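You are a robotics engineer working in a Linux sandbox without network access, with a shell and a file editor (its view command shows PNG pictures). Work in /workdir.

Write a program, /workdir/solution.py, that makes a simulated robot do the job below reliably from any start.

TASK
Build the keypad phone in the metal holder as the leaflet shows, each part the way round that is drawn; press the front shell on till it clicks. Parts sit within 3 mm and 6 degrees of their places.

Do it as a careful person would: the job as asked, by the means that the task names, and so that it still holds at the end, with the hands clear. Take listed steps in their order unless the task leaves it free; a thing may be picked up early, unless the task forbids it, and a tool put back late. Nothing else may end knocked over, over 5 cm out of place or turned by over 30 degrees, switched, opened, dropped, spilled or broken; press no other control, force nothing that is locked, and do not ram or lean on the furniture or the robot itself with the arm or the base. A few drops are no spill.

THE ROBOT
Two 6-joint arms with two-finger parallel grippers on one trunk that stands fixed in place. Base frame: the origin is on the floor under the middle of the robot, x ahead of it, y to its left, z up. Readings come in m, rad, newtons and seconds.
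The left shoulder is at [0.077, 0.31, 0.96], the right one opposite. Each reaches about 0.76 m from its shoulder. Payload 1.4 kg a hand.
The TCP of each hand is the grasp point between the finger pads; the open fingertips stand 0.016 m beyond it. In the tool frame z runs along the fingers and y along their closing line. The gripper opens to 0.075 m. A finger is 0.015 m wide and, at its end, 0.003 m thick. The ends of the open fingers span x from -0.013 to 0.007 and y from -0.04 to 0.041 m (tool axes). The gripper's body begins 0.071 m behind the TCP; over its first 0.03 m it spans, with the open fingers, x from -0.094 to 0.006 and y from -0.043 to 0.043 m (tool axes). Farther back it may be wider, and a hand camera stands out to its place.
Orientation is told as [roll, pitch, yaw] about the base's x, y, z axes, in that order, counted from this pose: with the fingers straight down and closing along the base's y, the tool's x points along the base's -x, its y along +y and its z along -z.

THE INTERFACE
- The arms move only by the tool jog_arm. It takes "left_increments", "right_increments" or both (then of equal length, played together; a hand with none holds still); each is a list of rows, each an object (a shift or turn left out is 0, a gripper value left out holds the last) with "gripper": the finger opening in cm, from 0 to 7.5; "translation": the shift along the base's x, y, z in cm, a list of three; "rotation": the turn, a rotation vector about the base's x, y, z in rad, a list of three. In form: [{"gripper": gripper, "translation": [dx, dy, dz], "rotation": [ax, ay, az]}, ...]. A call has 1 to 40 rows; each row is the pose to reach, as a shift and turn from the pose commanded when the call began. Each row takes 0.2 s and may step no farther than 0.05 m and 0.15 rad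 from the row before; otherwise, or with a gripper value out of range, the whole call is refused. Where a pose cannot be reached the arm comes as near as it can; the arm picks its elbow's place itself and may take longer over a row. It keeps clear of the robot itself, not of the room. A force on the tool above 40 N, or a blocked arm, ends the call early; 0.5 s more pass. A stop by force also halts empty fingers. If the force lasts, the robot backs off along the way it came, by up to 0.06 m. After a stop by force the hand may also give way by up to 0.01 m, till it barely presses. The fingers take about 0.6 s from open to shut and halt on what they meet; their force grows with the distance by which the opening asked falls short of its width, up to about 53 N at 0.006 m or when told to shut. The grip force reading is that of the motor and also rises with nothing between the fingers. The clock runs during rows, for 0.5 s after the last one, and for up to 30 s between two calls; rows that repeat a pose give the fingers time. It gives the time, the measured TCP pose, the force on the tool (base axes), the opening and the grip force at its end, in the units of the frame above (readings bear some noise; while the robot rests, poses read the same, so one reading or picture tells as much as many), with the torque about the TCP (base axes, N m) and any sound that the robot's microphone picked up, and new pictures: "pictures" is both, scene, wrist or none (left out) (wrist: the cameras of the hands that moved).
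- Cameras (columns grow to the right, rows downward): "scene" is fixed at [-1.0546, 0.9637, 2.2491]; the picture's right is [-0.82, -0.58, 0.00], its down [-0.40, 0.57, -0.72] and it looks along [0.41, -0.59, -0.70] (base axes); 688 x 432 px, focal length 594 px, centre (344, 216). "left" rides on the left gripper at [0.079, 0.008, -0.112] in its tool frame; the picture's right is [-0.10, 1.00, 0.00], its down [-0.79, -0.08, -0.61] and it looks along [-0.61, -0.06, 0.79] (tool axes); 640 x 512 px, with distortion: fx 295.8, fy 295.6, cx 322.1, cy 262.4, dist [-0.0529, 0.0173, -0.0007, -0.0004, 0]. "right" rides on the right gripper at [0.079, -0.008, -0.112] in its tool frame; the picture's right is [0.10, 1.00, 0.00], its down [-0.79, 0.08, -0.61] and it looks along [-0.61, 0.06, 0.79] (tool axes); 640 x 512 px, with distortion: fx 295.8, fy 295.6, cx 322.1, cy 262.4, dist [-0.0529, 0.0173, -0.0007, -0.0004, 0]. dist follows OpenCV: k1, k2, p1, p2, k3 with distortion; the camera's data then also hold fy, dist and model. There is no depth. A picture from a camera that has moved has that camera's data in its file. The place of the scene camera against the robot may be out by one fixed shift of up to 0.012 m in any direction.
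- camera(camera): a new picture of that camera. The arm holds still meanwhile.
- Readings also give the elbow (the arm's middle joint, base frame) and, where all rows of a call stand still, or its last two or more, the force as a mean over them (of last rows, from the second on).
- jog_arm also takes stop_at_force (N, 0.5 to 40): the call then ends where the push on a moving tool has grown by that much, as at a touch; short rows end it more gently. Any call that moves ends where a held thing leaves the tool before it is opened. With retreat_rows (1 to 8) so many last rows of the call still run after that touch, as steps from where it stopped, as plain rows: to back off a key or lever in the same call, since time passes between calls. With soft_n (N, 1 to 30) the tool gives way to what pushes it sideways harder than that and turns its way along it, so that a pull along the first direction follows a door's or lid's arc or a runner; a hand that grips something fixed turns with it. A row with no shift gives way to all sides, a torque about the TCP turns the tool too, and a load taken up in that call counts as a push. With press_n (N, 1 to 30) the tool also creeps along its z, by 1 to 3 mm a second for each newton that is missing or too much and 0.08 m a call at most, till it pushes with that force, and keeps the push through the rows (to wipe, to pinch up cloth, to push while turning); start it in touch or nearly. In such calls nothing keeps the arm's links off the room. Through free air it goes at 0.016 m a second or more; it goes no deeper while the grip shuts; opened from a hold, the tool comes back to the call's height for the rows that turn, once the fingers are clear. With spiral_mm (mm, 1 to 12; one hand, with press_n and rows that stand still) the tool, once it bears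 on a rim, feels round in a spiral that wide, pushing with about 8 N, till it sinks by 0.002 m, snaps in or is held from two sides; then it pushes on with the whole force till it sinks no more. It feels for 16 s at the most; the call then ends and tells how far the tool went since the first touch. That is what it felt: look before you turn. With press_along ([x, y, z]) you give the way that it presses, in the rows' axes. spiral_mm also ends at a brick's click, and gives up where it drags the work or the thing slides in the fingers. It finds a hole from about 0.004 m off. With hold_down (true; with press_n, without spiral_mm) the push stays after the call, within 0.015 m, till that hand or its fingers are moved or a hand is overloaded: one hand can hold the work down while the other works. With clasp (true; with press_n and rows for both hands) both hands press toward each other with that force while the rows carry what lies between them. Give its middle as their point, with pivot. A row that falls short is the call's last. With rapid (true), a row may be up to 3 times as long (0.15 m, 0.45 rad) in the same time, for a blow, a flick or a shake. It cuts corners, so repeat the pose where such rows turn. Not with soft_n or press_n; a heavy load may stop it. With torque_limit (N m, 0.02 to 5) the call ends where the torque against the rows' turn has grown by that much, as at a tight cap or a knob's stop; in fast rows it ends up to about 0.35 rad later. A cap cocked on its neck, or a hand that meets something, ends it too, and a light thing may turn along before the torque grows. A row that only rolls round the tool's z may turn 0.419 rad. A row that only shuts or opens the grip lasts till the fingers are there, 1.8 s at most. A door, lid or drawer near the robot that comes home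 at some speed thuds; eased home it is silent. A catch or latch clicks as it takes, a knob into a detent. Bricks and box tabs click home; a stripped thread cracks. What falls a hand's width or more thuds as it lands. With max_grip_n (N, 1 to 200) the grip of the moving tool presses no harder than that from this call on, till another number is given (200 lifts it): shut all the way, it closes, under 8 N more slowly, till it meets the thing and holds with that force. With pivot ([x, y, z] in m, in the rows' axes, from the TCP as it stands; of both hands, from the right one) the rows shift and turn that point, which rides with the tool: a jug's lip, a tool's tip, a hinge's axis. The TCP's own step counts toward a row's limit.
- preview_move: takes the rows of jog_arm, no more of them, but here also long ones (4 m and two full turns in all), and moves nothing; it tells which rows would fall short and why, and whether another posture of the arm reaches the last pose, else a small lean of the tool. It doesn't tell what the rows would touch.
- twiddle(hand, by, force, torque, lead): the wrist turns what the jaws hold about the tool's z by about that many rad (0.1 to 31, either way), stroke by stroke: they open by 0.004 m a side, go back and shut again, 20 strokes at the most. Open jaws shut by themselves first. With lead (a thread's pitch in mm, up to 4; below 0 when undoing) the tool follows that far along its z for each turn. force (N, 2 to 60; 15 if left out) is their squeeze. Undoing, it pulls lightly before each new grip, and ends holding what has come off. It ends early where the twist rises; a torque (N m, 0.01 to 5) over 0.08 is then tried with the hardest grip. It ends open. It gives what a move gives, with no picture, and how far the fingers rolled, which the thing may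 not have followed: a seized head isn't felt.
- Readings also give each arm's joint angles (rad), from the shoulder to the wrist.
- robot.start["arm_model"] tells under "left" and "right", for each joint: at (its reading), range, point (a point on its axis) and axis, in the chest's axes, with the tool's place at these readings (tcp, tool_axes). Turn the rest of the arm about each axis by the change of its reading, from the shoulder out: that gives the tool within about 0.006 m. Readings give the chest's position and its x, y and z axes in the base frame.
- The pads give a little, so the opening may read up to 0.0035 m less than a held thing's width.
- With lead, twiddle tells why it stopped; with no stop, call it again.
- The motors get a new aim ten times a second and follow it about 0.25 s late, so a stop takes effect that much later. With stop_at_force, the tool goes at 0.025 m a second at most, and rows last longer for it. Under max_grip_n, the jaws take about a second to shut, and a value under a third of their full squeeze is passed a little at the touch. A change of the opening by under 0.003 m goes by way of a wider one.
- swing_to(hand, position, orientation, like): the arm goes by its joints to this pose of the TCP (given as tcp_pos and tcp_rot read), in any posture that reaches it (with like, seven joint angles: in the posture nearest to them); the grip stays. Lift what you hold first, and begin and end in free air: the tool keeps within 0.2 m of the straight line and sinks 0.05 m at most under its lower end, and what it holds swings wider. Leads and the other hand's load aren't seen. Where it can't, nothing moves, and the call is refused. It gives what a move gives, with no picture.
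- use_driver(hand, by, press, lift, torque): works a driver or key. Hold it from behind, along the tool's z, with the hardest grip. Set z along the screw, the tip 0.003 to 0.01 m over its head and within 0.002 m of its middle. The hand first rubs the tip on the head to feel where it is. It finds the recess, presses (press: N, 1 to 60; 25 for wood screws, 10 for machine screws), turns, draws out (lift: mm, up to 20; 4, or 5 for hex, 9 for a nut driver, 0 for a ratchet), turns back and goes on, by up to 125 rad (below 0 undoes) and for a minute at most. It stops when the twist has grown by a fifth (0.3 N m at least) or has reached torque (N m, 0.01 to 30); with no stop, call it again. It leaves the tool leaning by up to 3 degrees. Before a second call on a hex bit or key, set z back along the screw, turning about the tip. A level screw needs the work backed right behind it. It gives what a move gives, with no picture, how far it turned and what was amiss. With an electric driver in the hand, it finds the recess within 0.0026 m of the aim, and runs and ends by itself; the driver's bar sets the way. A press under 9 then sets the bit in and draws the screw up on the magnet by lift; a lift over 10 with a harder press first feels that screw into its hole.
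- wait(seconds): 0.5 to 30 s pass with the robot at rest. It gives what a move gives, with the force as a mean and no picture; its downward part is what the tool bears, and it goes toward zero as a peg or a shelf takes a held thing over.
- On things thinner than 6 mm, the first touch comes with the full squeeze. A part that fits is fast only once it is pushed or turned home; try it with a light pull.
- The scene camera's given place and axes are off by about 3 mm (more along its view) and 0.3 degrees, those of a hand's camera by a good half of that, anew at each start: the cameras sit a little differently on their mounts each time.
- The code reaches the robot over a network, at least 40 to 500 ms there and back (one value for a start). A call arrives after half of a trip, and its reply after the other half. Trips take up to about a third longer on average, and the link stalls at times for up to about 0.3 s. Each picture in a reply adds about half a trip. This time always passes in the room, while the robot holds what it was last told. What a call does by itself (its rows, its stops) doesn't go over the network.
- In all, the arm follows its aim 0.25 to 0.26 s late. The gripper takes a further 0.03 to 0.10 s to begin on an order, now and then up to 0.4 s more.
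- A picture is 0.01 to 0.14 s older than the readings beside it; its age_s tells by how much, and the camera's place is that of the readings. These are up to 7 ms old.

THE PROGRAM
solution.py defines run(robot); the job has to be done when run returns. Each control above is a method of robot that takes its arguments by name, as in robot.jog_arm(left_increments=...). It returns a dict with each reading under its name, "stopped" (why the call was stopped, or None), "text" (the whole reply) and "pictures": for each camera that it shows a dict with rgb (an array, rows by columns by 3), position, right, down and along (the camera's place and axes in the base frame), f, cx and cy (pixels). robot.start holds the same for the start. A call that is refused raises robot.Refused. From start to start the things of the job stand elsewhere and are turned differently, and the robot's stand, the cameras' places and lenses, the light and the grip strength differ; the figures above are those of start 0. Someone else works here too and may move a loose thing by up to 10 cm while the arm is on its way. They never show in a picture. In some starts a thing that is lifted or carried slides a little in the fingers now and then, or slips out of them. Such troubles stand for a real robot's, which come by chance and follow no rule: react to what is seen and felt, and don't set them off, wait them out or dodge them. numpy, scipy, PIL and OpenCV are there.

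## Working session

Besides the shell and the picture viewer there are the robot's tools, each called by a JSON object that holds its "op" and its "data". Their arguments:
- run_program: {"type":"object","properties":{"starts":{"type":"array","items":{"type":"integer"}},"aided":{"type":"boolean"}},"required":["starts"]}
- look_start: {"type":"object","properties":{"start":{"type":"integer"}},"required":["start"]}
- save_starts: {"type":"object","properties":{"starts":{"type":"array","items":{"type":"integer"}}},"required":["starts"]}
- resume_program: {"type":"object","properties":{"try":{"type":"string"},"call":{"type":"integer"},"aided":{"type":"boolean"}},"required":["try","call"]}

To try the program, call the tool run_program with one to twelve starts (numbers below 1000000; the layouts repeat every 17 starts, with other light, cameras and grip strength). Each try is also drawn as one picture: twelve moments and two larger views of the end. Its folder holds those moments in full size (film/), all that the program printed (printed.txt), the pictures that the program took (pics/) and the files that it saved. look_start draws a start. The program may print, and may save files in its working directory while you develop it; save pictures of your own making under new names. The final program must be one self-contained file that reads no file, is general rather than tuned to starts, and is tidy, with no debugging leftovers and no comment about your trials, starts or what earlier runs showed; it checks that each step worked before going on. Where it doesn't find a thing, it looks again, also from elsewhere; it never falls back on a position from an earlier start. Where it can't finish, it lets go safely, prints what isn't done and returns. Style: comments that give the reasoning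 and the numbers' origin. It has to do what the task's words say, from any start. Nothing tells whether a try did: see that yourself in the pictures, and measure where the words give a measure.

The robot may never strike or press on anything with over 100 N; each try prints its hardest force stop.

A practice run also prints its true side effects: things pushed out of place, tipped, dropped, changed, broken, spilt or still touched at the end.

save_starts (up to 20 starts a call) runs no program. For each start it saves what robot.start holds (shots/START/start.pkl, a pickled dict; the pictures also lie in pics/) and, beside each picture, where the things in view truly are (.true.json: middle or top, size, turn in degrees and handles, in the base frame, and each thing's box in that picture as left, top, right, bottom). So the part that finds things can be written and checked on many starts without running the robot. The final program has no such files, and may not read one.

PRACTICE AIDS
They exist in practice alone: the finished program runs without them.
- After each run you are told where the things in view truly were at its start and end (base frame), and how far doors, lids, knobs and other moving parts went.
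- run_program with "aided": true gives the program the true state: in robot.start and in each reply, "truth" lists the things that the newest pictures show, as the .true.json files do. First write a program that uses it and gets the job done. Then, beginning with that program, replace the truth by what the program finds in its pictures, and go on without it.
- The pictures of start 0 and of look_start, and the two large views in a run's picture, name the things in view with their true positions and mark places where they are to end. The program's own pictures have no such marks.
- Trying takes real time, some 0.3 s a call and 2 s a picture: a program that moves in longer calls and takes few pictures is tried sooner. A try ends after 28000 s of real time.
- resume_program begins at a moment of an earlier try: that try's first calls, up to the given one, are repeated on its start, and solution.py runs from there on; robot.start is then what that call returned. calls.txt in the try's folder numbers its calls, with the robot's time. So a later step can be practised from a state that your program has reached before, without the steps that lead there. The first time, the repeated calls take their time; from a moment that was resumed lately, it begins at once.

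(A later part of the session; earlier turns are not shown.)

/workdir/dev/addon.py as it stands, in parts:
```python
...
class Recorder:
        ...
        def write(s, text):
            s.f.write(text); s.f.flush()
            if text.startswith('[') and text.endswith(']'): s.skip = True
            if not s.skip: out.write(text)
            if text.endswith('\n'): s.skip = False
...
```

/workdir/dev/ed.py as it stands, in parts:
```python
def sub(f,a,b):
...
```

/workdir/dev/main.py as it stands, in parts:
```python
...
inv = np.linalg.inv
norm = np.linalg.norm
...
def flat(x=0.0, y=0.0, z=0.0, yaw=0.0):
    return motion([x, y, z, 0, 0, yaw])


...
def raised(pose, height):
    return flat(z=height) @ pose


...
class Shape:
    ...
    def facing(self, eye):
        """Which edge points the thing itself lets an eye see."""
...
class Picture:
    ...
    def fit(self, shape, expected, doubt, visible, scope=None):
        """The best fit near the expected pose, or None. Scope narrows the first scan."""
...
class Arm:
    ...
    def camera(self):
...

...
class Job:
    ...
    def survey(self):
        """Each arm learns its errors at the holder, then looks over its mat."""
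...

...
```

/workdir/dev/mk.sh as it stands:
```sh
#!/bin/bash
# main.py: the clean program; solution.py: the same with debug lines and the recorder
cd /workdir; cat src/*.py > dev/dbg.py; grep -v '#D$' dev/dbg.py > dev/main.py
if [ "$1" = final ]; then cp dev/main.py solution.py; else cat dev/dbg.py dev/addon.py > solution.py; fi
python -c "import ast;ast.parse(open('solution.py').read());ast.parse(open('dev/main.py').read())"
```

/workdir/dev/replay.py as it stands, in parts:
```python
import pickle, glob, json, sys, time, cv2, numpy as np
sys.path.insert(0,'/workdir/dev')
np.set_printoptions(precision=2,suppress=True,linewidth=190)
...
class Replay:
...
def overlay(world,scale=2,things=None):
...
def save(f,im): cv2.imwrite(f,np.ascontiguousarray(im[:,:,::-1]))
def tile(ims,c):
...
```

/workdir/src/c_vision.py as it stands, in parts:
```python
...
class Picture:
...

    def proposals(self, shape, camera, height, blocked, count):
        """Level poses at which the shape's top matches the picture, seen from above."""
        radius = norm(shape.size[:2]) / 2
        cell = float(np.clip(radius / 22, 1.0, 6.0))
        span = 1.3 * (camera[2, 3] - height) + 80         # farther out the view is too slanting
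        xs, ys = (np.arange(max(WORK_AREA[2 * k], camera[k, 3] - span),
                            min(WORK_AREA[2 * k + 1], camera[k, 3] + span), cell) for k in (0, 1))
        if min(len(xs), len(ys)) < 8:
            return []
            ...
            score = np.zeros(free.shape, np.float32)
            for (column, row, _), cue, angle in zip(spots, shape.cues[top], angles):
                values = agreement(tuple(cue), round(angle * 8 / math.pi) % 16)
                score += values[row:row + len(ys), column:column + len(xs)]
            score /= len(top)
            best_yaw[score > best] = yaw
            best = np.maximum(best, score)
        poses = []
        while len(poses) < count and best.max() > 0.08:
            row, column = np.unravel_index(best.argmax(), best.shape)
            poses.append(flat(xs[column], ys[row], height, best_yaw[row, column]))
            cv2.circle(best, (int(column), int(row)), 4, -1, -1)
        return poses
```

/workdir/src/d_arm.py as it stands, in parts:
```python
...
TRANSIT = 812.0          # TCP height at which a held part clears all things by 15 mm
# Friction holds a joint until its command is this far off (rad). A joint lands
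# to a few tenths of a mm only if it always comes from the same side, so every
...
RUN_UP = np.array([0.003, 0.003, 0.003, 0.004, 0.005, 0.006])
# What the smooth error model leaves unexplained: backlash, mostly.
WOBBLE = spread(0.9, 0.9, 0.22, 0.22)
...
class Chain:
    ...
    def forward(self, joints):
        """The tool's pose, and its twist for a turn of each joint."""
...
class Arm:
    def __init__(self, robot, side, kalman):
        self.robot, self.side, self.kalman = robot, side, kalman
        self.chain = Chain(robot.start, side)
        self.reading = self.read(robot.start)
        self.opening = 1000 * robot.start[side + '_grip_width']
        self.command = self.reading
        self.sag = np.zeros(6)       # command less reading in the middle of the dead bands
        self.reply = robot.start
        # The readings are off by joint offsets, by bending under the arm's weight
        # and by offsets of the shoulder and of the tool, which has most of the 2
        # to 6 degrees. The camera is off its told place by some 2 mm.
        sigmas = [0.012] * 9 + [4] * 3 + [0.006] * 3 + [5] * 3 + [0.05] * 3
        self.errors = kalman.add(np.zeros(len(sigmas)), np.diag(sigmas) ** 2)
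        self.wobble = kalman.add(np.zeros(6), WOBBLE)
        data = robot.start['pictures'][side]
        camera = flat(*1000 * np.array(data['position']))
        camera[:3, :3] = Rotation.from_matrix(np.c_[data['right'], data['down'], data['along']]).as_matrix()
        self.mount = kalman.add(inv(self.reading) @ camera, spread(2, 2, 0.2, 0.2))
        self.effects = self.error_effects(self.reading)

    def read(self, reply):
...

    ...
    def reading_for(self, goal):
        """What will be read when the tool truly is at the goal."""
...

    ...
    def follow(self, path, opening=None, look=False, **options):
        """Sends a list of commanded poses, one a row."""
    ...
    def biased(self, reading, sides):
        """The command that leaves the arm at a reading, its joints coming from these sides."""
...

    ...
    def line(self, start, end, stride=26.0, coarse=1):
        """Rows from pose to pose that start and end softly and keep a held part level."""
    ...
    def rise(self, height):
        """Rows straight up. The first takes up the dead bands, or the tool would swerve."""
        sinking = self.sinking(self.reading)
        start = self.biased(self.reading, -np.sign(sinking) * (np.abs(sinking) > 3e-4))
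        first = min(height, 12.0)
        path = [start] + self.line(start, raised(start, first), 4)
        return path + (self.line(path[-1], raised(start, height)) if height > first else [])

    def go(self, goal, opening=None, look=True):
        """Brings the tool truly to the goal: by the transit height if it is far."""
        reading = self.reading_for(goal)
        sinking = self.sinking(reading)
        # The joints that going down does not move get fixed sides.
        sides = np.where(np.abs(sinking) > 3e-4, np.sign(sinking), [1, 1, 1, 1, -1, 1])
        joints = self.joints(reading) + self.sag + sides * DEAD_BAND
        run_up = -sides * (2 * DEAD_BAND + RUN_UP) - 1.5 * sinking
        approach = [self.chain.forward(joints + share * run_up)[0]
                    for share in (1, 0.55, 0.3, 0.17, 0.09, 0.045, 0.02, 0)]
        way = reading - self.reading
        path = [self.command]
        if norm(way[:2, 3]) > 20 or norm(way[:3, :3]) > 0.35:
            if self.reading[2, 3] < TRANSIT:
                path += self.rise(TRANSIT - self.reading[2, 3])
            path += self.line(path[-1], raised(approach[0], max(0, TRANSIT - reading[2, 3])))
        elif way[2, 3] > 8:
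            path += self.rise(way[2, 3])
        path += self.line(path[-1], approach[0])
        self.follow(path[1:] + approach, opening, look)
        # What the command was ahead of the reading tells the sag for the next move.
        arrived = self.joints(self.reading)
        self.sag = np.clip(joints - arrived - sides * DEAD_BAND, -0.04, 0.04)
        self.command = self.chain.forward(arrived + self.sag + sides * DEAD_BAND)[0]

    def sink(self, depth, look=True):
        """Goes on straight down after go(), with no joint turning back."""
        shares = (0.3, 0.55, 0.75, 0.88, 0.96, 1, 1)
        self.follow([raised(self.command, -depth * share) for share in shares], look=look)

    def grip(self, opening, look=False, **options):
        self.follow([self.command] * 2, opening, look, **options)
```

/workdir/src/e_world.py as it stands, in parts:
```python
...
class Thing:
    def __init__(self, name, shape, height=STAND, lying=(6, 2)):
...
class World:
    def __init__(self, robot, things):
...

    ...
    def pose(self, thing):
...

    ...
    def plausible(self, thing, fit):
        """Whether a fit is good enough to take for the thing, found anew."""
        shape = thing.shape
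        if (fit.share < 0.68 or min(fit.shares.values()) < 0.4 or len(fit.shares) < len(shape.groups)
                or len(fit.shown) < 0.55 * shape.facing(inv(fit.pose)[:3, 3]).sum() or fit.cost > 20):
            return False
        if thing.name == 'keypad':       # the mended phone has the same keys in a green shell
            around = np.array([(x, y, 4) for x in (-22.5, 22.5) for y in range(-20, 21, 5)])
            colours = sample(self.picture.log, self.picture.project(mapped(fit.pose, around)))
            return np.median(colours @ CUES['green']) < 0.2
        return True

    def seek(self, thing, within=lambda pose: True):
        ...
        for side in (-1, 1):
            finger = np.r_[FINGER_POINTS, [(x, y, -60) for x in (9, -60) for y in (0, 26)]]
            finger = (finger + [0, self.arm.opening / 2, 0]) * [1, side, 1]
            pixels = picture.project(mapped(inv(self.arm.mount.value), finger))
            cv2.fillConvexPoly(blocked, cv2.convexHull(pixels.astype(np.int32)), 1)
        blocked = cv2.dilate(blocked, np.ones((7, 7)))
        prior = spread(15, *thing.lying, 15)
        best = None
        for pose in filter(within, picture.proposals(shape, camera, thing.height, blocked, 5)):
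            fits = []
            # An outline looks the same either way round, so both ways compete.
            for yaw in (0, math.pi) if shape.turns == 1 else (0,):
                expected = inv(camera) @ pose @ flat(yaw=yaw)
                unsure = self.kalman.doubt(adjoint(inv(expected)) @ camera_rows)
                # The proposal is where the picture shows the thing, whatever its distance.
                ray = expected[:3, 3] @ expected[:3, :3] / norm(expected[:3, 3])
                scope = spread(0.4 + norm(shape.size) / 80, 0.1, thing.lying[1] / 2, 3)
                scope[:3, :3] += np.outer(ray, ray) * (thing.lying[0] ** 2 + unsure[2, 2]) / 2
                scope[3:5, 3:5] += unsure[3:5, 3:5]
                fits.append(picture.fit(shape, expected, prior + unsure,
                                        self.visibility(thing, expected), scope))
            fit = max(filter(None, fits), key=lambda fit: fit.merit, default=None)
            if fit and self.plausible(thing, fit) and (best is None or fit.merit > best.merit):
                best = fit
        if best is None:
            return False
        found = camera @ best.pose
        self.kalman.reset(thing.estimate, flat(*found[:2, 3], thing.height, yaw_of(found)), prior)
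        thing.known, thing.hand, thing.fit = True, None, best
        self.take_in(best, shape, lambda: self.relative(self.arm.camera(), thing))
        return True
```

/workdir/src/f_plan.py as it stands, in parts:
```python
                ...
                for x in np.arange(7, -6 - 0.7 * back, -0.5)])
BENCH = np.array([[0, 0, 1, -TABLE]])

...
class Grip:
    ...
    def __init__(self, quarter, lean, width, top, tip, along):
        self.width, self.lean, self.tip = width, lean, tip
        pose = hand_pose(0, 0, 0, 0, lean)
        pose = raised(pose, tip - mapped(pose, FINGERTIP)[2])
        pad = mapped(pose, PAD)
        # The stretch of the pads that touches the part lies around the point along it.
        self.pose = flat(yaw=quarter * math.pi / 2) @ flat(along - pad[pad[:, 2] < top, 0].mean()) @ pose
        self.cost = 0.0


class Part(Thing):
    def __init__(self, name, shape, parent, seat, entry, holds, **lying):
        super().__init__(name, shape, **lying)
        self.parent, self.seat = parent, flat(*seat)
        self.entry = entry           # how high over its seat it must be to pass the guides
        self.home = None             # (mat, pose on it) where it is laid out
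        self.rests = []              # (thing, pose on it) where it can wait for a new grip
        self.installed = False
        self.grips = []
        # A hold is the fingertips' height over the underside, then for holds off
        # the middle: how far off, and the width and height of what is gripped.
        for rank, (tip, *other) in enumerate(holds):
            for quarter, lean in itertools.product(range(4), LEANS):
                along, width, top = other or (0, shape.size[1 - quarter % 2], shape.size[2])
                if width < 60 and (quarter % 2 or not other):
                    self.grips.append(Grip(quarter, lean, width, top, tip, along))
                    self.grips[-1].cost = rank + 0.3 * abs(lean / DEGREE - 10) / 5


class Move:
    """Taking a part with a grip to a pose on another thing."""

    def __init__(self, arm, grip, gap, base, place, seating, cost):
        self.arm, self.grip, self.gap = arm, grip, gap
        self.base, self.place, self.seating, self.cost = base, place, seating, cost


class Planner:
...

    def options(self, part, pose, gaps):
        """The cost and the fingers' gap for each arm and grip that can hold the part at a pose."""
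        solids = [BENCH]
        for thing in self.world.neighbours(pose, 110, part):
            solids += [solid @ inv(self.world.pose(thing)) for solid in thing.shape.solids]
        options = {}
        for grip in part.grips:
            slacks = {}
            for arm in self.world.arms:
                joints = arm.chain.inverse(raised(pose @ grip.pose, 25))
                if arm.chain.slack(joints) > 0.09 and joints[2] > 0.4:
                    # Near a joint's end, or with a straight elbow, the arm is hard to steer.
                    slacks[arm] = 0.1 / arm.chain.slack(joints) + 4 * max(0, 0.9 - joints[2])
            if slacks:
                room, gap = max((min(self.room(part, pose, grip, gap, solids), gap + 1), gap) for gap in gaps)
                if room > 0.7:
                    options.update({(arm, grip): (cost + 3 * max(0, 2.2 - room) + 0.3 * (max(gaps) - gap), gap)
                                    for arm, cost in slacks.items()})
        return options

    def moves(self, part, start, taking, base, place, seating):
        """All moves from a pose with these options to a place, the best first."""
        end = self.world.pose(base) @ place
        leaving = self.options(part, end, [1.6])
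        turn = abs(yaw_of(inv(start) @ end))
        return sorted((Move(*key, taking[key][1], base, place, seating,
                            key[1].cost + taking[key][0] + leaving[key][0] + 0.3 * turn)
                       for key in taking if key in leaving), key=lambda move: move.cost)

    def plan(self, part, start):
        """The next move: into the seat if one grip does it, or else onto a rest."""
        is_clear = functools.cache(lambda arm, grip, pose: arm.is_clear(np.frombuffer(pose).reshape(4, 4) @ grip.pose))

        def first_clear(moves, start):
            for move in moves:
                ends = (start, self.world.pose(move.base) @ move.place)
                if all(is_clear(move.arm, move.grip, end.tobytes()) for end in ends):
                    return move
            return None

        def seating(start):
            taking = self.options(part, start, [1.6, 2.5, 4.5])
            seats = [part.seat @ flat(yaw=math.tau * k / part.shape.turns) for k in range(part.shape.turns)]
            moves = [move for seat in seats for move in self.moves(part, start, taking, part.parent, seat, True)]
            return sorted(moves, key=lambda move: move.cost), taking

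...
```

View /workdir/runs/010_start12/film.png

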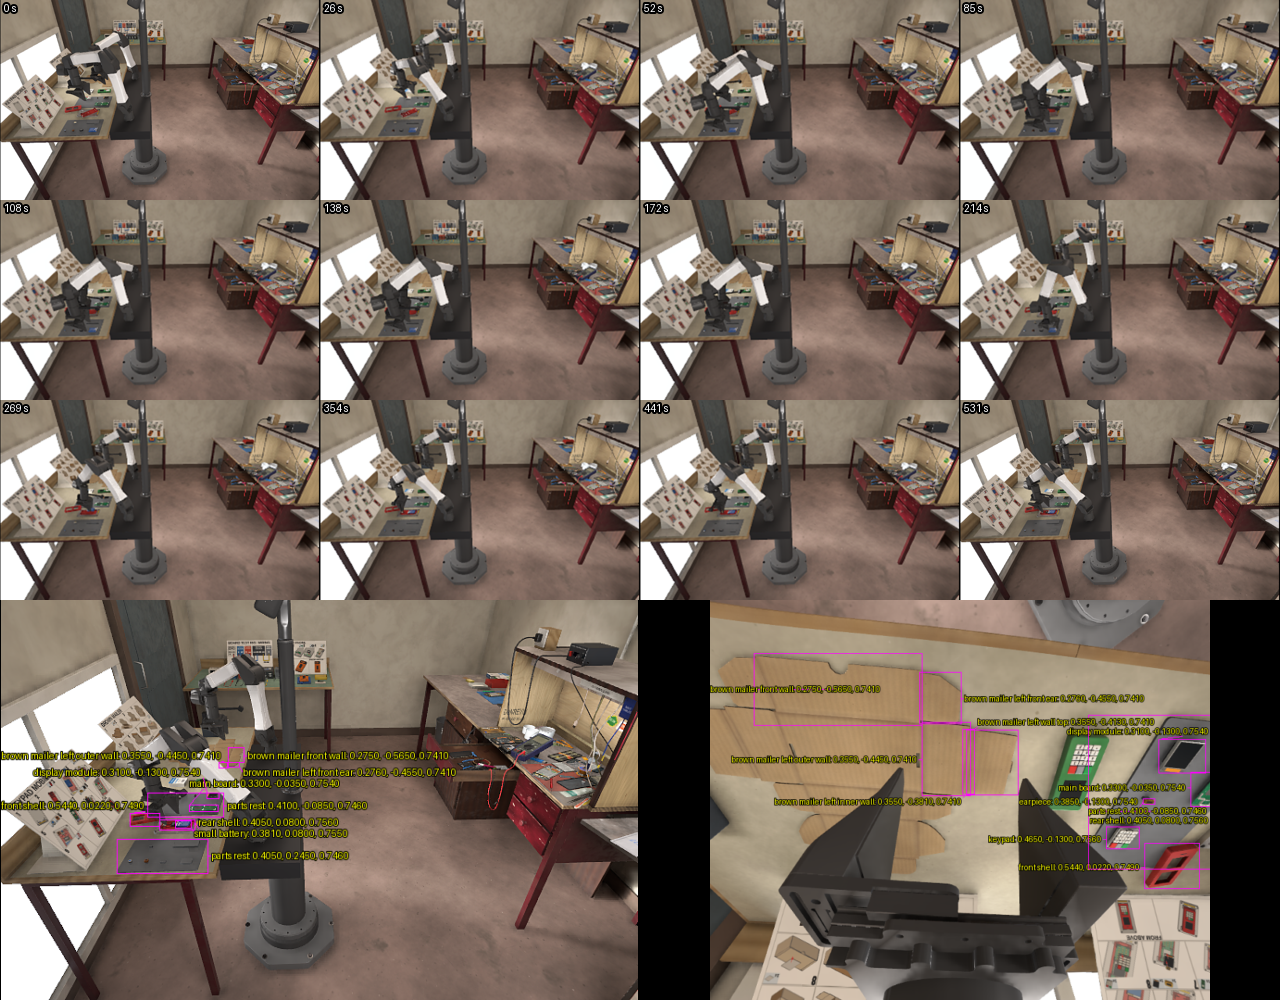

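```bash
cd /workdir; cat dev/ed.py; head -12 runs/010_start12/calls.txt | cut -c1-200; wc -l runs/010_start12/calls.txt; cat > /tmp/e1.py <<'EOF'
import sys; sys.path.insert(0,'/workdir/dev')
from ed import sub
f='/workdir/src/d_arm.py'
s=open(f).read()
a=s.index("# Friction holds a joint until"); b=s.index("# What the smooth error model")
s=s[:a]+'''# Friction holds a joint until its command is this far off (rad, from moving each
# joint to and fro). It lands to some 0.6 mm only if it always comes from the same
# side, so every move ends with a glide down, in which each joint first backs off
# by twice its dead band and its backlash.
DEAD_BAND = np.array([0.0025, 0.009, 0.002, 0.005, 0.004, 0.0035])
BACK_OFF = np.array([0.014, 0.026, 0.010, 0.015, 0.014, 0.012])
GLIDE = 15.0             # as commanded; the dead bands take about half of it
EASING = (1, 0.72, 0.5, 0.32, 0.19, 0.1, 0.04, 0.01, 0)
'''+s[b:]
a=s.index("    def go(self, goal")
s=s[:a]+'''    def go(self, goal, opening=None, look=True):
        """Brings the tool truly to the goal: by the transit height if it is far."""
        reading = self.reading_for(goal)
        sinking = self.sinking(reading)
        # The joints that going down does not move get fixed sides.
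        sides = np.where(np.abs(sinking) > 1e-4, np.sign(sinking), [1, 1, 1, 1, -1, 1])
        joints = self.joints(reading) + self.sag + sides * DEAD_BAND
        back = sides * np.maximum(GLIDE * np.abs(sinking), BACK_OFF)
        glide = [self.chain.forward(joints - share * back)[0] for share in EASING]
        way = reading - self.reading
        far = norm(way[:2, 3]) > 20 or norm(way[:3, :3]) > 0.35
        lift = max(way[2, 3] + GLIDE / 2, TRANSIT - self.reading[2, 3] if far else 0)
        path = self.rise(lift) if lift > 1 else [self.command]
        if far:
            path += self.line(path[-1], raised(glide[0], max(0, TRANSIT - GLIDE / 2 - reading[2, 3])))
        self.follow(path + self.line(path[-1], glide[0]) + glide, opening, look)
        # How far the command was ahead tells the sag: a mean over the last few landings hereabouts.
        self.landings = min(3, 1 + self.landings * math.exp(-norm(way[:, 3]) / 40 - 3 * norm(way[:3, :3])))
        ahead = joints - self.joints(self.reading) - sides * DEAD_BAND
        sag = np.clip(ahead, -0.04, 0.04)
        self.sag += (sag - self.sag) / self.landings
        # More than that is no sag: the robot has shifted its command, as it does at a stop.
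        self.command = self.chain.forward(joints - ahead + sag)[0]

    def sink(self, depth):
        """Goes on straight down after go(), with no joint turning back, and looks."""
        self.follow([raised(self.command, depth * (share - 1)) for share in EASING[1:]], look=True)

    def rub(self, shift):
        """Shifts the command while circling it, which frees a part that sticks on a chamfer."""
        self.follow([flat(*shift * min(1, k / 6)) @ flat(yaw=k) @ flat(2.5 * math.sin(math.pi * k / 16))
                     @ flat(yaw=-k) @ self.command for k in range(1, 17)], look=True)

    def relax(self):
        """Takes the push off, leaving the tool where it is."""
        self.follow(self.line(self.command, self.biased(self.reading, np.zeros(6)), 2))

    def grip(self, opening, look=False, **options):
        self.follow([self.command] * 2, opening, look, **options)
'''
s=s.replace("        self.reply = robot.start\n","        self.landings = 0\n        self.reply = robot.start\n")
s=s.replace("(np.abs(sinking) > 3e-4))","(np.abs(sinking) > 1e-4))")
open(f,'w').write(s)
EOF
python /tmp/e1.py; grep -n "rise" src/*.py
```

```text
def sub(f,a,b):
    f='/workdir/src/'+f; s=open(f).read(); assert s.count(a)==1,(f,s.count(a),a); open(f,'w').write(s.replace(a,b))
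1 0.2 s preview_move
2 5.5 s jog_arm
3 10.0 s jog_arm
4 14.7 s preview_move
5 17.4 s jog_arm
6 19.7 s preview_move
7 22.9 s jog_arm
8 25.6 s preview_move
9 28.6 s jog_arm
10 31.0 s preview_move
11 34.8 s jog_arm
12 36.4 s preview_move
500 runs/010_start12/calls.txt
src/d_arm.py:265:    def rise(self, height):
src/d_arm.py:285:        path = self.rise(lift) if lift > 1 else [self.command]
src/g_job.py:198:        arm.follow(arm.rise(22), look=True)
src/g_job.py:243:        arm.follow(arm.rise(25), look=True)
src/g_job.py:263:        arm.follow(arm.rise(30), look=True)
```

```bash
cd /workdir; cat > /tmp/e2.py <<'EOF'
import sys; sys.path.insert(0,'/workdir/dev')
from ed import sub
sub('f_plan.py',"""        self.width, self.lean, self.tip = width, lean, tip
""","""        self.width, self.lean, self.tip = width, lean, tip
        self.family = quarter, along
""")
sub('f_plan.py',"""                if width < 60 and (quarter % 2 or not other):""",
"""                # Under 10 mm the first touch comes with the full squeeze, and the fingers hide the part.
                if 10 < width < 60 and (quarter % 2 or not other):""")
sub('f_plan.py','''    def __init__(self, arm, grip, gap, base, place, seating, cost):
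        self.arm, self.grip, self.gap = arm, grip, gap
''','''    def __init__(self, arm, grip, gaps, base, place, seating, cost):
        self.arm, self.grip = arm, grip
        self.gaps = gaps             # between fingers and part, before taking it and after leaving it
''')
sub('f_plan.py',"def options(self, part, pose, gaps):","def options(self, part, pose):")
sub('f_plan.py',"for gap in gaps)","for gap in GAPS)")
sub('f_plan.py',"(max(gaps) - gap)","(max(GAPS) - gap)")
sub('f_plan.py',"self.options(part, end, [1.6])","self.options(part, end)")
sub('f_plan.py',"Move(*key, taking[key][1], base","Move(*key, (taking[key][1], leaving[key][1]), base")
sub('f_plan.py',"self.options(part, start, [1.6, 2.5, 4.5])","self.options(part, start)")
sub('f_plan.py',"BENCH = np","GAPS = (1.6, 2.5, 4.5)                   # the gripper takes no step under 3 mm\nBENCH = np")
sub('f_plan.py',"""        is_clear = functools.cache(lambda arm, grip, pose: arm.is_clear(np.frombuffer(pose).reshape(4, 4) @ grip.pose))

""","""        answers = {}

        def is_clear(arm, grip, pose):
            known = answers.setdefault((arm, grip.family, pose.tobytes()), {})
            if grip.lean not in known:
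                # More lean only brings the hand nearer to the trunk.
                known[grip.lean] = (all(clear for lean, clear in known.items() if lean < grip.lean)
                                    and arm.is_clear(pose @ grip.pose))
            return known[grip.lean]

""")
sub('f_plan.py',"end.tobytes()) for end","end) for end")
sub('e_world.py',"""        if best is None:
            return False
        found = camera @ best.pose
""","""        if best is None:
            return False
        found = camera @ best.pose
        # The dots and keys of other parts can pass for a small part, but never well.
        if best.share < 0.85 and norm(shape.size) < 30 and any(
                (np.abs((inv(self.pose(other)) @ found)[:2, 3]) < other.shape.size[:2] / 2 + 3).all()
                for other in self.things if other.known and other.shape.size[0] < 80):
            return False
""")
sub('e_world.py',"""        if (fit.share < 0.68 or min(fit.shares.values()) < 0.4 or len(fit.shares) < len(shape.groups)
                or len(fit.shown) < 0.55 * shape.facing(inv(fit.pose)[:3, 3]).sum() or fit.cost > 20):
""","""        enough = min(110, 0.55 * shape.facing(inv(fit.pose)[:3, 3]).sum())
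        if (fit.share < 0.68 or min(fit.shares.values()) < 0.4 or len(fit.shares) < len(shape.groups)
                or len(fit.shown) < enough or fit.cost > 20):
""")
EOF
python /tmp/e2.py; bash dev/mk.sh; cat > dev/t_hold.py <<'EOF'
import sys; from replay import *; import dbg; from dbg import *
r=Replay(sys.argv[1]); job=Job(r)
orig=World.plausible
def pl(s,t,f):
    ok=orig(s,t,f)
    if t.name=='holder': print('   holder?',ok,round(f.share,2),{k:round(v,2) for k,v in f.shares.items()},len(f.shown),t.shape.facing(inv(f.pose)[:3,3]).sum(),round(f.cost,1),(s.arm.camera()[0]@f.pose)[:3,3])
    return ok
World.plausible=pl
ims=[]
on=Job.notice
def notice(s):
    on(s); ims.append(overlay(s.world,1))
Job.notice=notice
try: job.survey()
except (End,Failure) as e: print(e)
save('/tmp/a.png',tile(ims[:6],3))
EOF
cd dev; python t_hold.py 010_start9 | cut -c1-170 | head -40
```

```text
[3 9s l] go [-3.43 -3.07 -3.27] | 
   holder? False 0.37 {'outline': np.float64(0.5), 'strip': np.float64(0.09), 'screws': np.float64(0.17)} 223 264 1.1 [426.82 131.02 743.16]
   holder? False 0.29 {'outline': np.float64(0.34), 'strip': np.float64(0.39), 'screws': np.float64(0.04)} 225 225 5.1 [ 386.65 -154.99  766.8 ]
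   holder? False 0.59 {'outline': np.float64(0.99), 'strip': np.float64(0.27), 'screws': np.float64(0.0)} 222 224 7.1 [528.18 166.3  772.2 ]
   holder? False 0.4 {'outline': np.float64(0.61), 'strip': np.float64(0.0), 'screws': np.float64(0.02)} 300 299 2.9 [358.65 -53.3  749.52]
   holder? False 0.28 {'outline': np.float64(0.46), 'strip': np.float64(0.0), 'screws': np.float64(0.0)} 249 264 1.3 [458.86 133.88 759.69]
[3 9s l] found rear shell [460.23 -27.37 751.93] -90.1 4.9 {'outline': np.float64(0.9849624060150376), 'rim': np.float64(0.8869565217391304), 'pockets': np.float64(0.9259
[3 9s l] found main board [ 407.13 -141.53  751.31] -88.3 0.8 {'outline': np.float64(1.0), 'shield': np.float64(0.875), 'dots': np.float64(0.9351851851851852)} | rear s:0
[3 9s l] found battery [433.46 180.04 752.63] 92.5 0.4 {'outline': np.float64(0.9879518072289156), 'strip': np.float64(1.0)} | rear s:0.94/1 main b:0.94/1 batter:0.99/0
[3 9s l] found display [ 390.8  -238.55  751.31] 91.7 0.5 {'outline': np.float64(0.5), 'screen': np.float64(1.0), 'flex': np.float64(0.5769230769230769)} | rear s:0.94/1 
[3 9s l] found rear camera [569.72 186.67 750.44] 0.2 0.4 {'outline': np.float64(0.90625), 'mark': np.float64(0.9)} | rear s:0.94/1 main b:0.94/1 batter:0.99/0 displa:0.7
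[3 9s l] found motor [623.59 188.62 751.08] 38.3 0.5 {'outline': np.float64(1.0), 'mark': np.float64(1.0)} | rear s:0.94/1 main b:0.94/1 batter:0.99/0 displa:0.77/0 rear 
[5 16s l] go [ 2.78  1.6  -1.4 ] | rear s:0.98/2 main b:0.87/1 batter:0.93/1 displa:0.76/0 rear c:0.92/0 motor:0.91/0
   holder? False 0.32 {'outline': np.float64(0.38), 'screws': np.float64(0.08)} 117 266 0.2 [425.74 128.42 749.91]
   holder? False 0.92 {'outline': np.float64(0.94), 'strip': np.float64(1.0), 'screws': np.float64(0.83)} 101 226 0.9 [506.89 -15.25 748.66]
   holder? False 0.44 {'outline': np.float64(0.61), 'strip': np.float64(0.0), 'screws': np.float64(0.0)} 143 299 0.1 [364.08 -75.42 750.06]
   holder? False 0.33 {'outline': np.float64(0.53), 'strip': np.float64(0.0), 'screws': np.float64(0.1)} 233 301 2.0 [364.65 -45.38 752.95]
   holder? False 0.28 {'outline': np.float64(0.38), 'strip': np.float64(0.0), 'screws': np.float64(0.0)} 203 301 0.1 [471.49  94.26 750.42]
[8 22s l] go [ 0.36 -1.31  0.71] | rear s:0.90/1 main b:0.93/0 batter:0.97/0
   holder? False 0.08 {'outline': np.float64(0.05), 'strip': np.float64(0.0), 'screws': np.float64(0.25)} 136 263 3.9 [433.34 127.36 744.67]
   holder? False 0.04 {'outline': np.float64(0.03), 'strip': np.float64(0.0), 'screws': np.float64(0.1)} 173 226 1.4 [363.   -45.63 753.04]
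   holder? False 0.41 {'outline': np.float64(0.61), 'strip': np.float64(0.27), 'screws': np.float64(0.08)} 222 225 0.5 [459.93 171.83 751.14]
   holder? False 0.23 {'outline': np.float64(0.41), 'strip': np.float64(0.0), 'screws': np.float64(0.08)} 202 226 0.3 [427.42 155.58 750.11]
   holder? False 0.54 {'outline': np.float64(0.98), 'strip': np.float64(0.0), 'screws': np.float64(0.0)} 219 225 1.2 [567.73 174.85 751.59]
[11 27s l] go [ 1.46 -0.59  0.96] | rear s:0.96/1 main b:0.94/1 batter:1.00/1 rear c:0.94/1
   holder? False 0.26 {'outline': np.float64(0.32), 'strip': np.float64(0.0), 'screws': np.float64(0.19)} 191 262 2.7 [ 422.9  -143.18  745.53]
   holder? False 0.33 {'outline': np.float64(0.56), 'strip': np.float64(0.0), 'screws': np.float64(0.13)} 222 224 2.4 [ 460.1  -195.26  746.77]
   holder? False 0.53 {'outline': np.float64(0.98), 'strip': np.float64(0.0), 'screws': np.float64(0.0)} 222 225 0.6 [572.63 174.34 750.79]
   holder? False 0.12 {'outline': np.float64(0.21), 'strip': np.float64(0.0), 'screws': np.float64(0.0)} 210 225 0.3 [ 455.97 -140.24  750.18]
   holder? False 0.44 {'outline': np.float64(0.72), 'strip': np.float64(0.0), 'screws': np.float64(0.14)} 184 225 0.4 [ 488.62 -221.18  751.77]
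[11 27s l] found keypad [ 547.88 -241.03  750.52] -85.4 2.9 {'outline': np.float64(0.8181818181818182), 'keys': np.float64(0.6547619047619048), 'green key': np.float64(0.
[11 27s l] found loudspeaker [519.47 180.63 751.17] 2.6 1.5 {'outline': np.float64(1.0), 'mark': np.float64(1.0)} | rear s:0.96/1 main b:0.94/1 batter:1.00/1 keypad:0.71/
[11 27s l] found torch [590.29  97.79 752.62] 1.0 0.4 {'outline': np.float64(1.0), 'mark': np.float64(0.625)} | rear s:0.96/1 main b:0.94/1 batter:1.00/1 keypad:0.71/6 lo
[13 33s l] go [ 0.55 -1.9   0.32] | rear s:0.88/1 main b:0.91/1 batter:0.94/1 loudsp:0.99/1
   holder? False 0.39 {'outline': np.float64(0.45), 'strip': np.float64(0.46), 'screws': np.float64(0.0)} 256 305 0.9 [388.82 194.64 751.68]
   holder? False 0.24 {'outline': np.float64(0.33), 'strip': np.float64(0.0), 'screws': np.float64(0.09)} 162 264 5.0 [432.56 137.76 745.29]
   holder? False 0.2 {'outline': np.float64(0.25), 'strip': np.float64(0.0), 'screws': np.float64(0.25)} 173 224 1.5 [ 421.21 -140.62  750.04]
   holder? False 0.24 {'outline': np.float64(0.4), 'strip': np.float64(0.0), 'screws': np.float64(0.06)} 220 263 0.6 [428.19 159.21 749.63]
   holder? False 0.14 {'outline': np.float64(0.26), 'strip': np.float64(0.0), 'screws': np.float64(0.07)} 186 224 0.0 [365.07 -51.75 750.05]
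[16 38s l] go [1.6  2.55 1.89] | rear s:0.99/2 batter:0.85/0 loudsp:1.00/1 torch:0.79/1 rear c:0.88/1 motor:1.00/0
```

View /tmp/a.png

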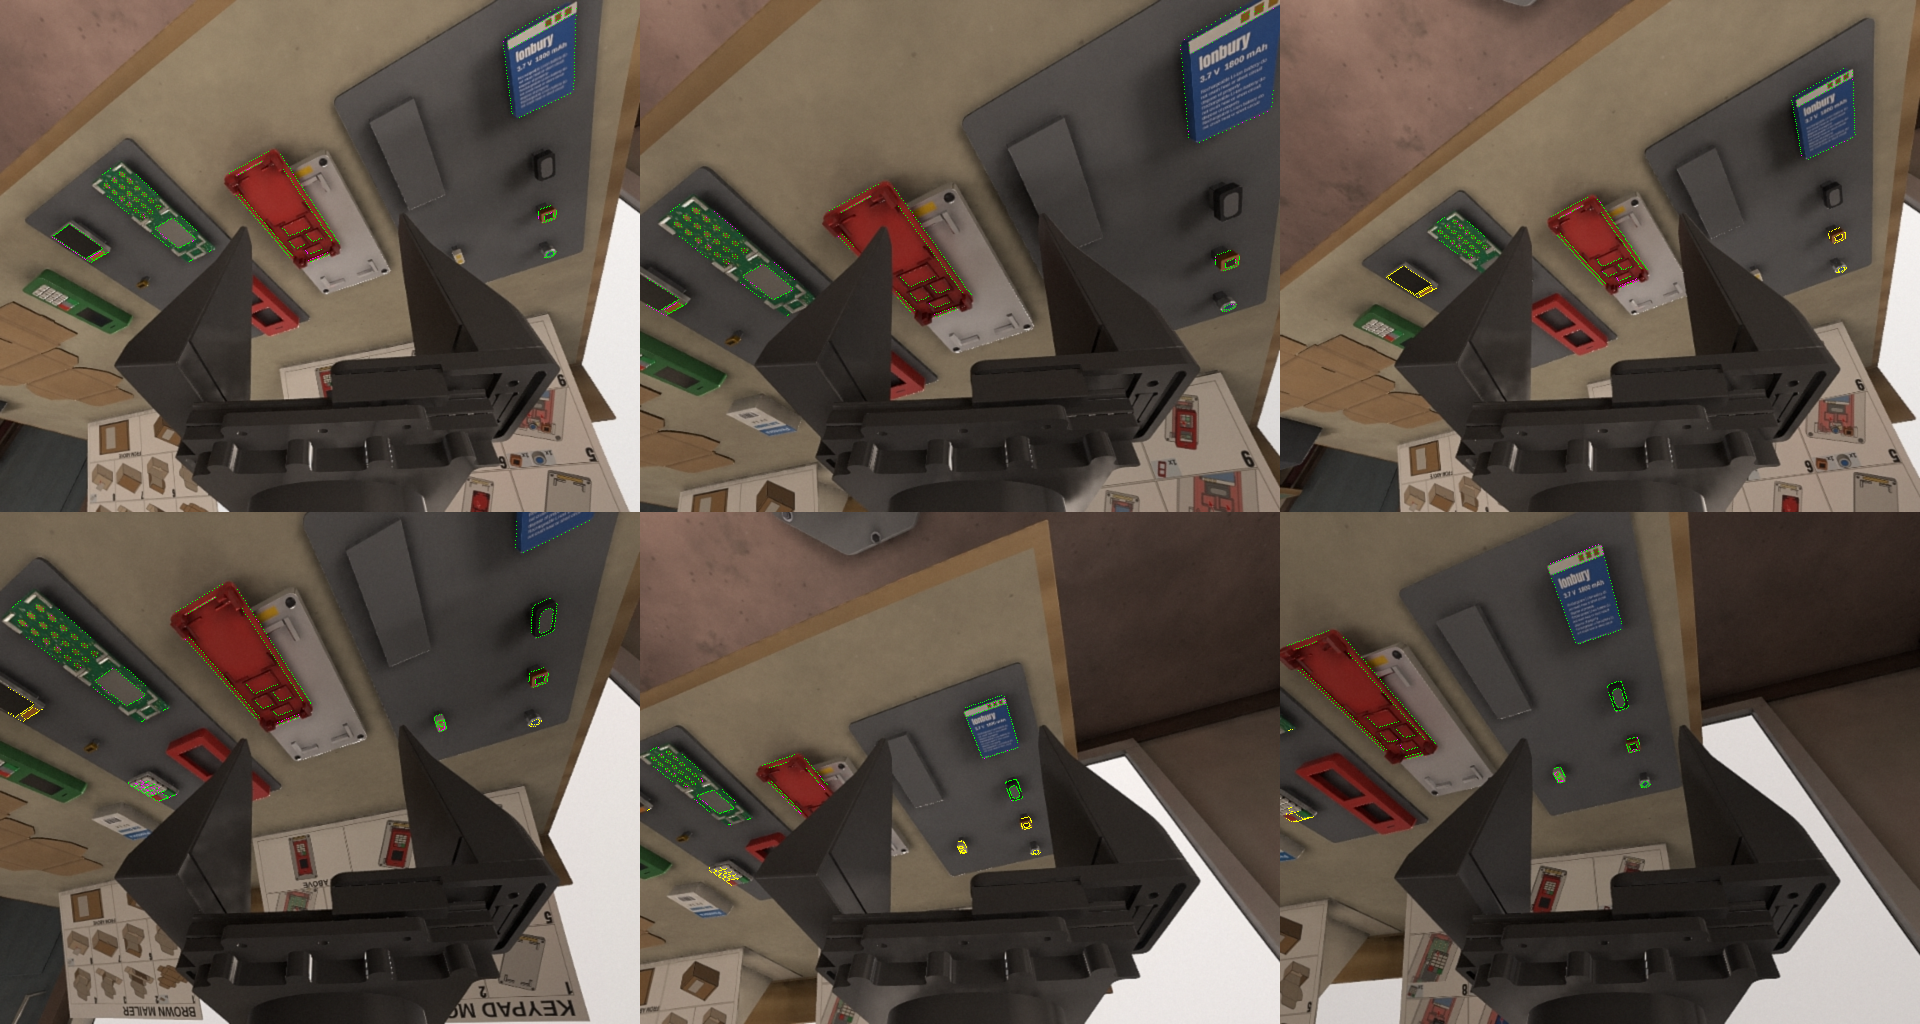

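```bash
cd /workdir; cat > /tmp/e3.py <<'EOF'
import sys; sys.path.insert(0,'/workdir/dev')
from ed import sub
sub('e_world.py',"enough = min(110,","enough = min(90,")
sub('e_world.py',"picture.proposals(shape, camera, thing.height, blocked, 5)):","picture.proposals(shape, camera, thing.height, blocked)):")
sub('c_vision.py',"def proposals(self, shape, camera, height, blocked, count):","def proposals(self, shape, camera, height, blocked):")
sub('c_vision.py',"""        while len(poses) < count and best.max() > 0.08:""","""        # A large thing may be half covered, and any long edge matches a part of it.
        while len(poses) < 4 + min(radius, 90) / 5 and best.max() > 0.08:""")
sub('e_world.py',"""            if fit and self.plausible(thing, fit) and (best is None or fit.merit > best.merit):
                best = fit
""","""            if fit and self.plausible(thing, fit) and (best is None or fit.merit > best.merit):
                best = fit
            if best and best.share > 0.85 and len(best.found) > 90:
                break
""")
EOF
python /tmp/e3.py; bash dev/mk.sh; cd dev; time python t_hold.py 010_start9 | grep -v "holder? False" | cut -c1-170 | head -20
```

```text
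[3 9s l] go [-3.43 -3.07 -3.27] | 
[3 9s l] found rear shell [460.23 -27.37 751.93] -90.1 4.9 {'outline': np.float64(0.9849624060150376), 'rim': np.float64(0.8869565217391304), 'pockets': np.float64(0.9259
[3 9s l] found main board [ 407.13 -141.53  751.31] -88.3 0.8 {'outline': np.float64(1.0), 'shield': np.float64(0.875), 'dots': np.float64(0.9351851851851852)} | rear s:0
[3 9s l] found battery [433.46 180.04 752.63] 92.5 0.4 {'outline': np.float64(0.9879518072289156), 'strip': np.float64(1.0)} | rear s:0.94/1 main b:0.94/1 batter:0.99/0
[3 9s l] found display [ 390.8  -238.55  751.31] 91.7 0.5 {'outline': np.float64(0.5), 'screen': np.float64(1.0), 'flex': np.float64(0.5769230769230769)} | rear s:0.94/1 
[3 9s l] found rear camera [569.72 186.67 750.44] 0.2 0.4 {'outline': np.float64(0.90625), 'mark': np.float64(0.9)} | rear s:0.94/1 main b:0.94/1 batter:0.99/0 displa:0.7
[3 9s l] found motor [623.59 188.62 751.08] 38.3 0.5 {'outline': np.float64(1.0), 'mark': np.float64(1.0)} | rear s:0.94/1 main b:0.94/1 batter:0.99/0 displa:0.77/0 rear 
[5 16s l] go [ 2.78  1.6  -1.4 ] | rear s:0.98/2 main b:0.87/1 batter:0.93/1 displa:0.76/0 rear c:0.92/0 motor:0.91/0
   holder? True 0.92 {'outline': np.float64(0.94), 'strip': np.float64(1.0), 'screws': np.float64(0.83)} 101 226 0.9 [506.89 -15.25 748.66]
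[5 16s l] found holder [507.14 -15.45 750.  ] -89.5 0.0 {'outline': np.float64(0.9444444444444444), 'strip': np.float64(1.0), 'screws': np.float64(0.8275862068965517)} | 
[8 22s l] go [-97.22  15.01 -14.03] | holder:0.93/0 rear s:0.90/1 main b:0.93/0 batter:0.97/0
[8 22s l] found left mat [529.45 136.98 740.  ] 91.7 0.0 {'outline': np.float64(0.9733333333333334)} | holder:0.93/0 rear s:0.90/1 main b:0.93/0 left m:0.97/0 batter:0.97
[11 27s l] go [ 39.65 -93.05 -11.62] | holder:0.91/0 rear s:0.96/1 main b:0.95/1 left m:0.86/1 batter:1.00/1 rear c:0.92/1
[11 27s l] found keypad [ 548.07 -240.43  750.96] -86.0 2.7 {'outline': np.float64(0.8181818181818182), 'keys': np.float64(0.6785714285714286), 'green key': np.float64(0.
[11 27s l] found loudspeaker [519.99 180.91 752.01] 2.6 1.2 {'outline': np.float64(1.0), 'mark': np.float64(1.0)} | holder:0.91/0 rear s:0.96/1 main b:0.95/1 left m:0.86/
[11 27s l] found torch [591.45  97.99 753.43] 0.8 0.6 {'outline': np.float64(1.0), 'mark': np.float64(0.6666666666666666)} | holder:0.91/0 rear s:0.96/1 main b:0.95/1 lef
[13 33s l] go [-143.71   34.06  -31.24] | holder:0.93/1 rear s:0.89/1 main b:0.92/2 left m:1.00/1 batter:0.94/1 loudsp:0.99/1
diverged at 14: {'left_increments'} vs {'right_increments'}
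real	0m19.888s
user	0m20.483s
sys	0m0.697s
```

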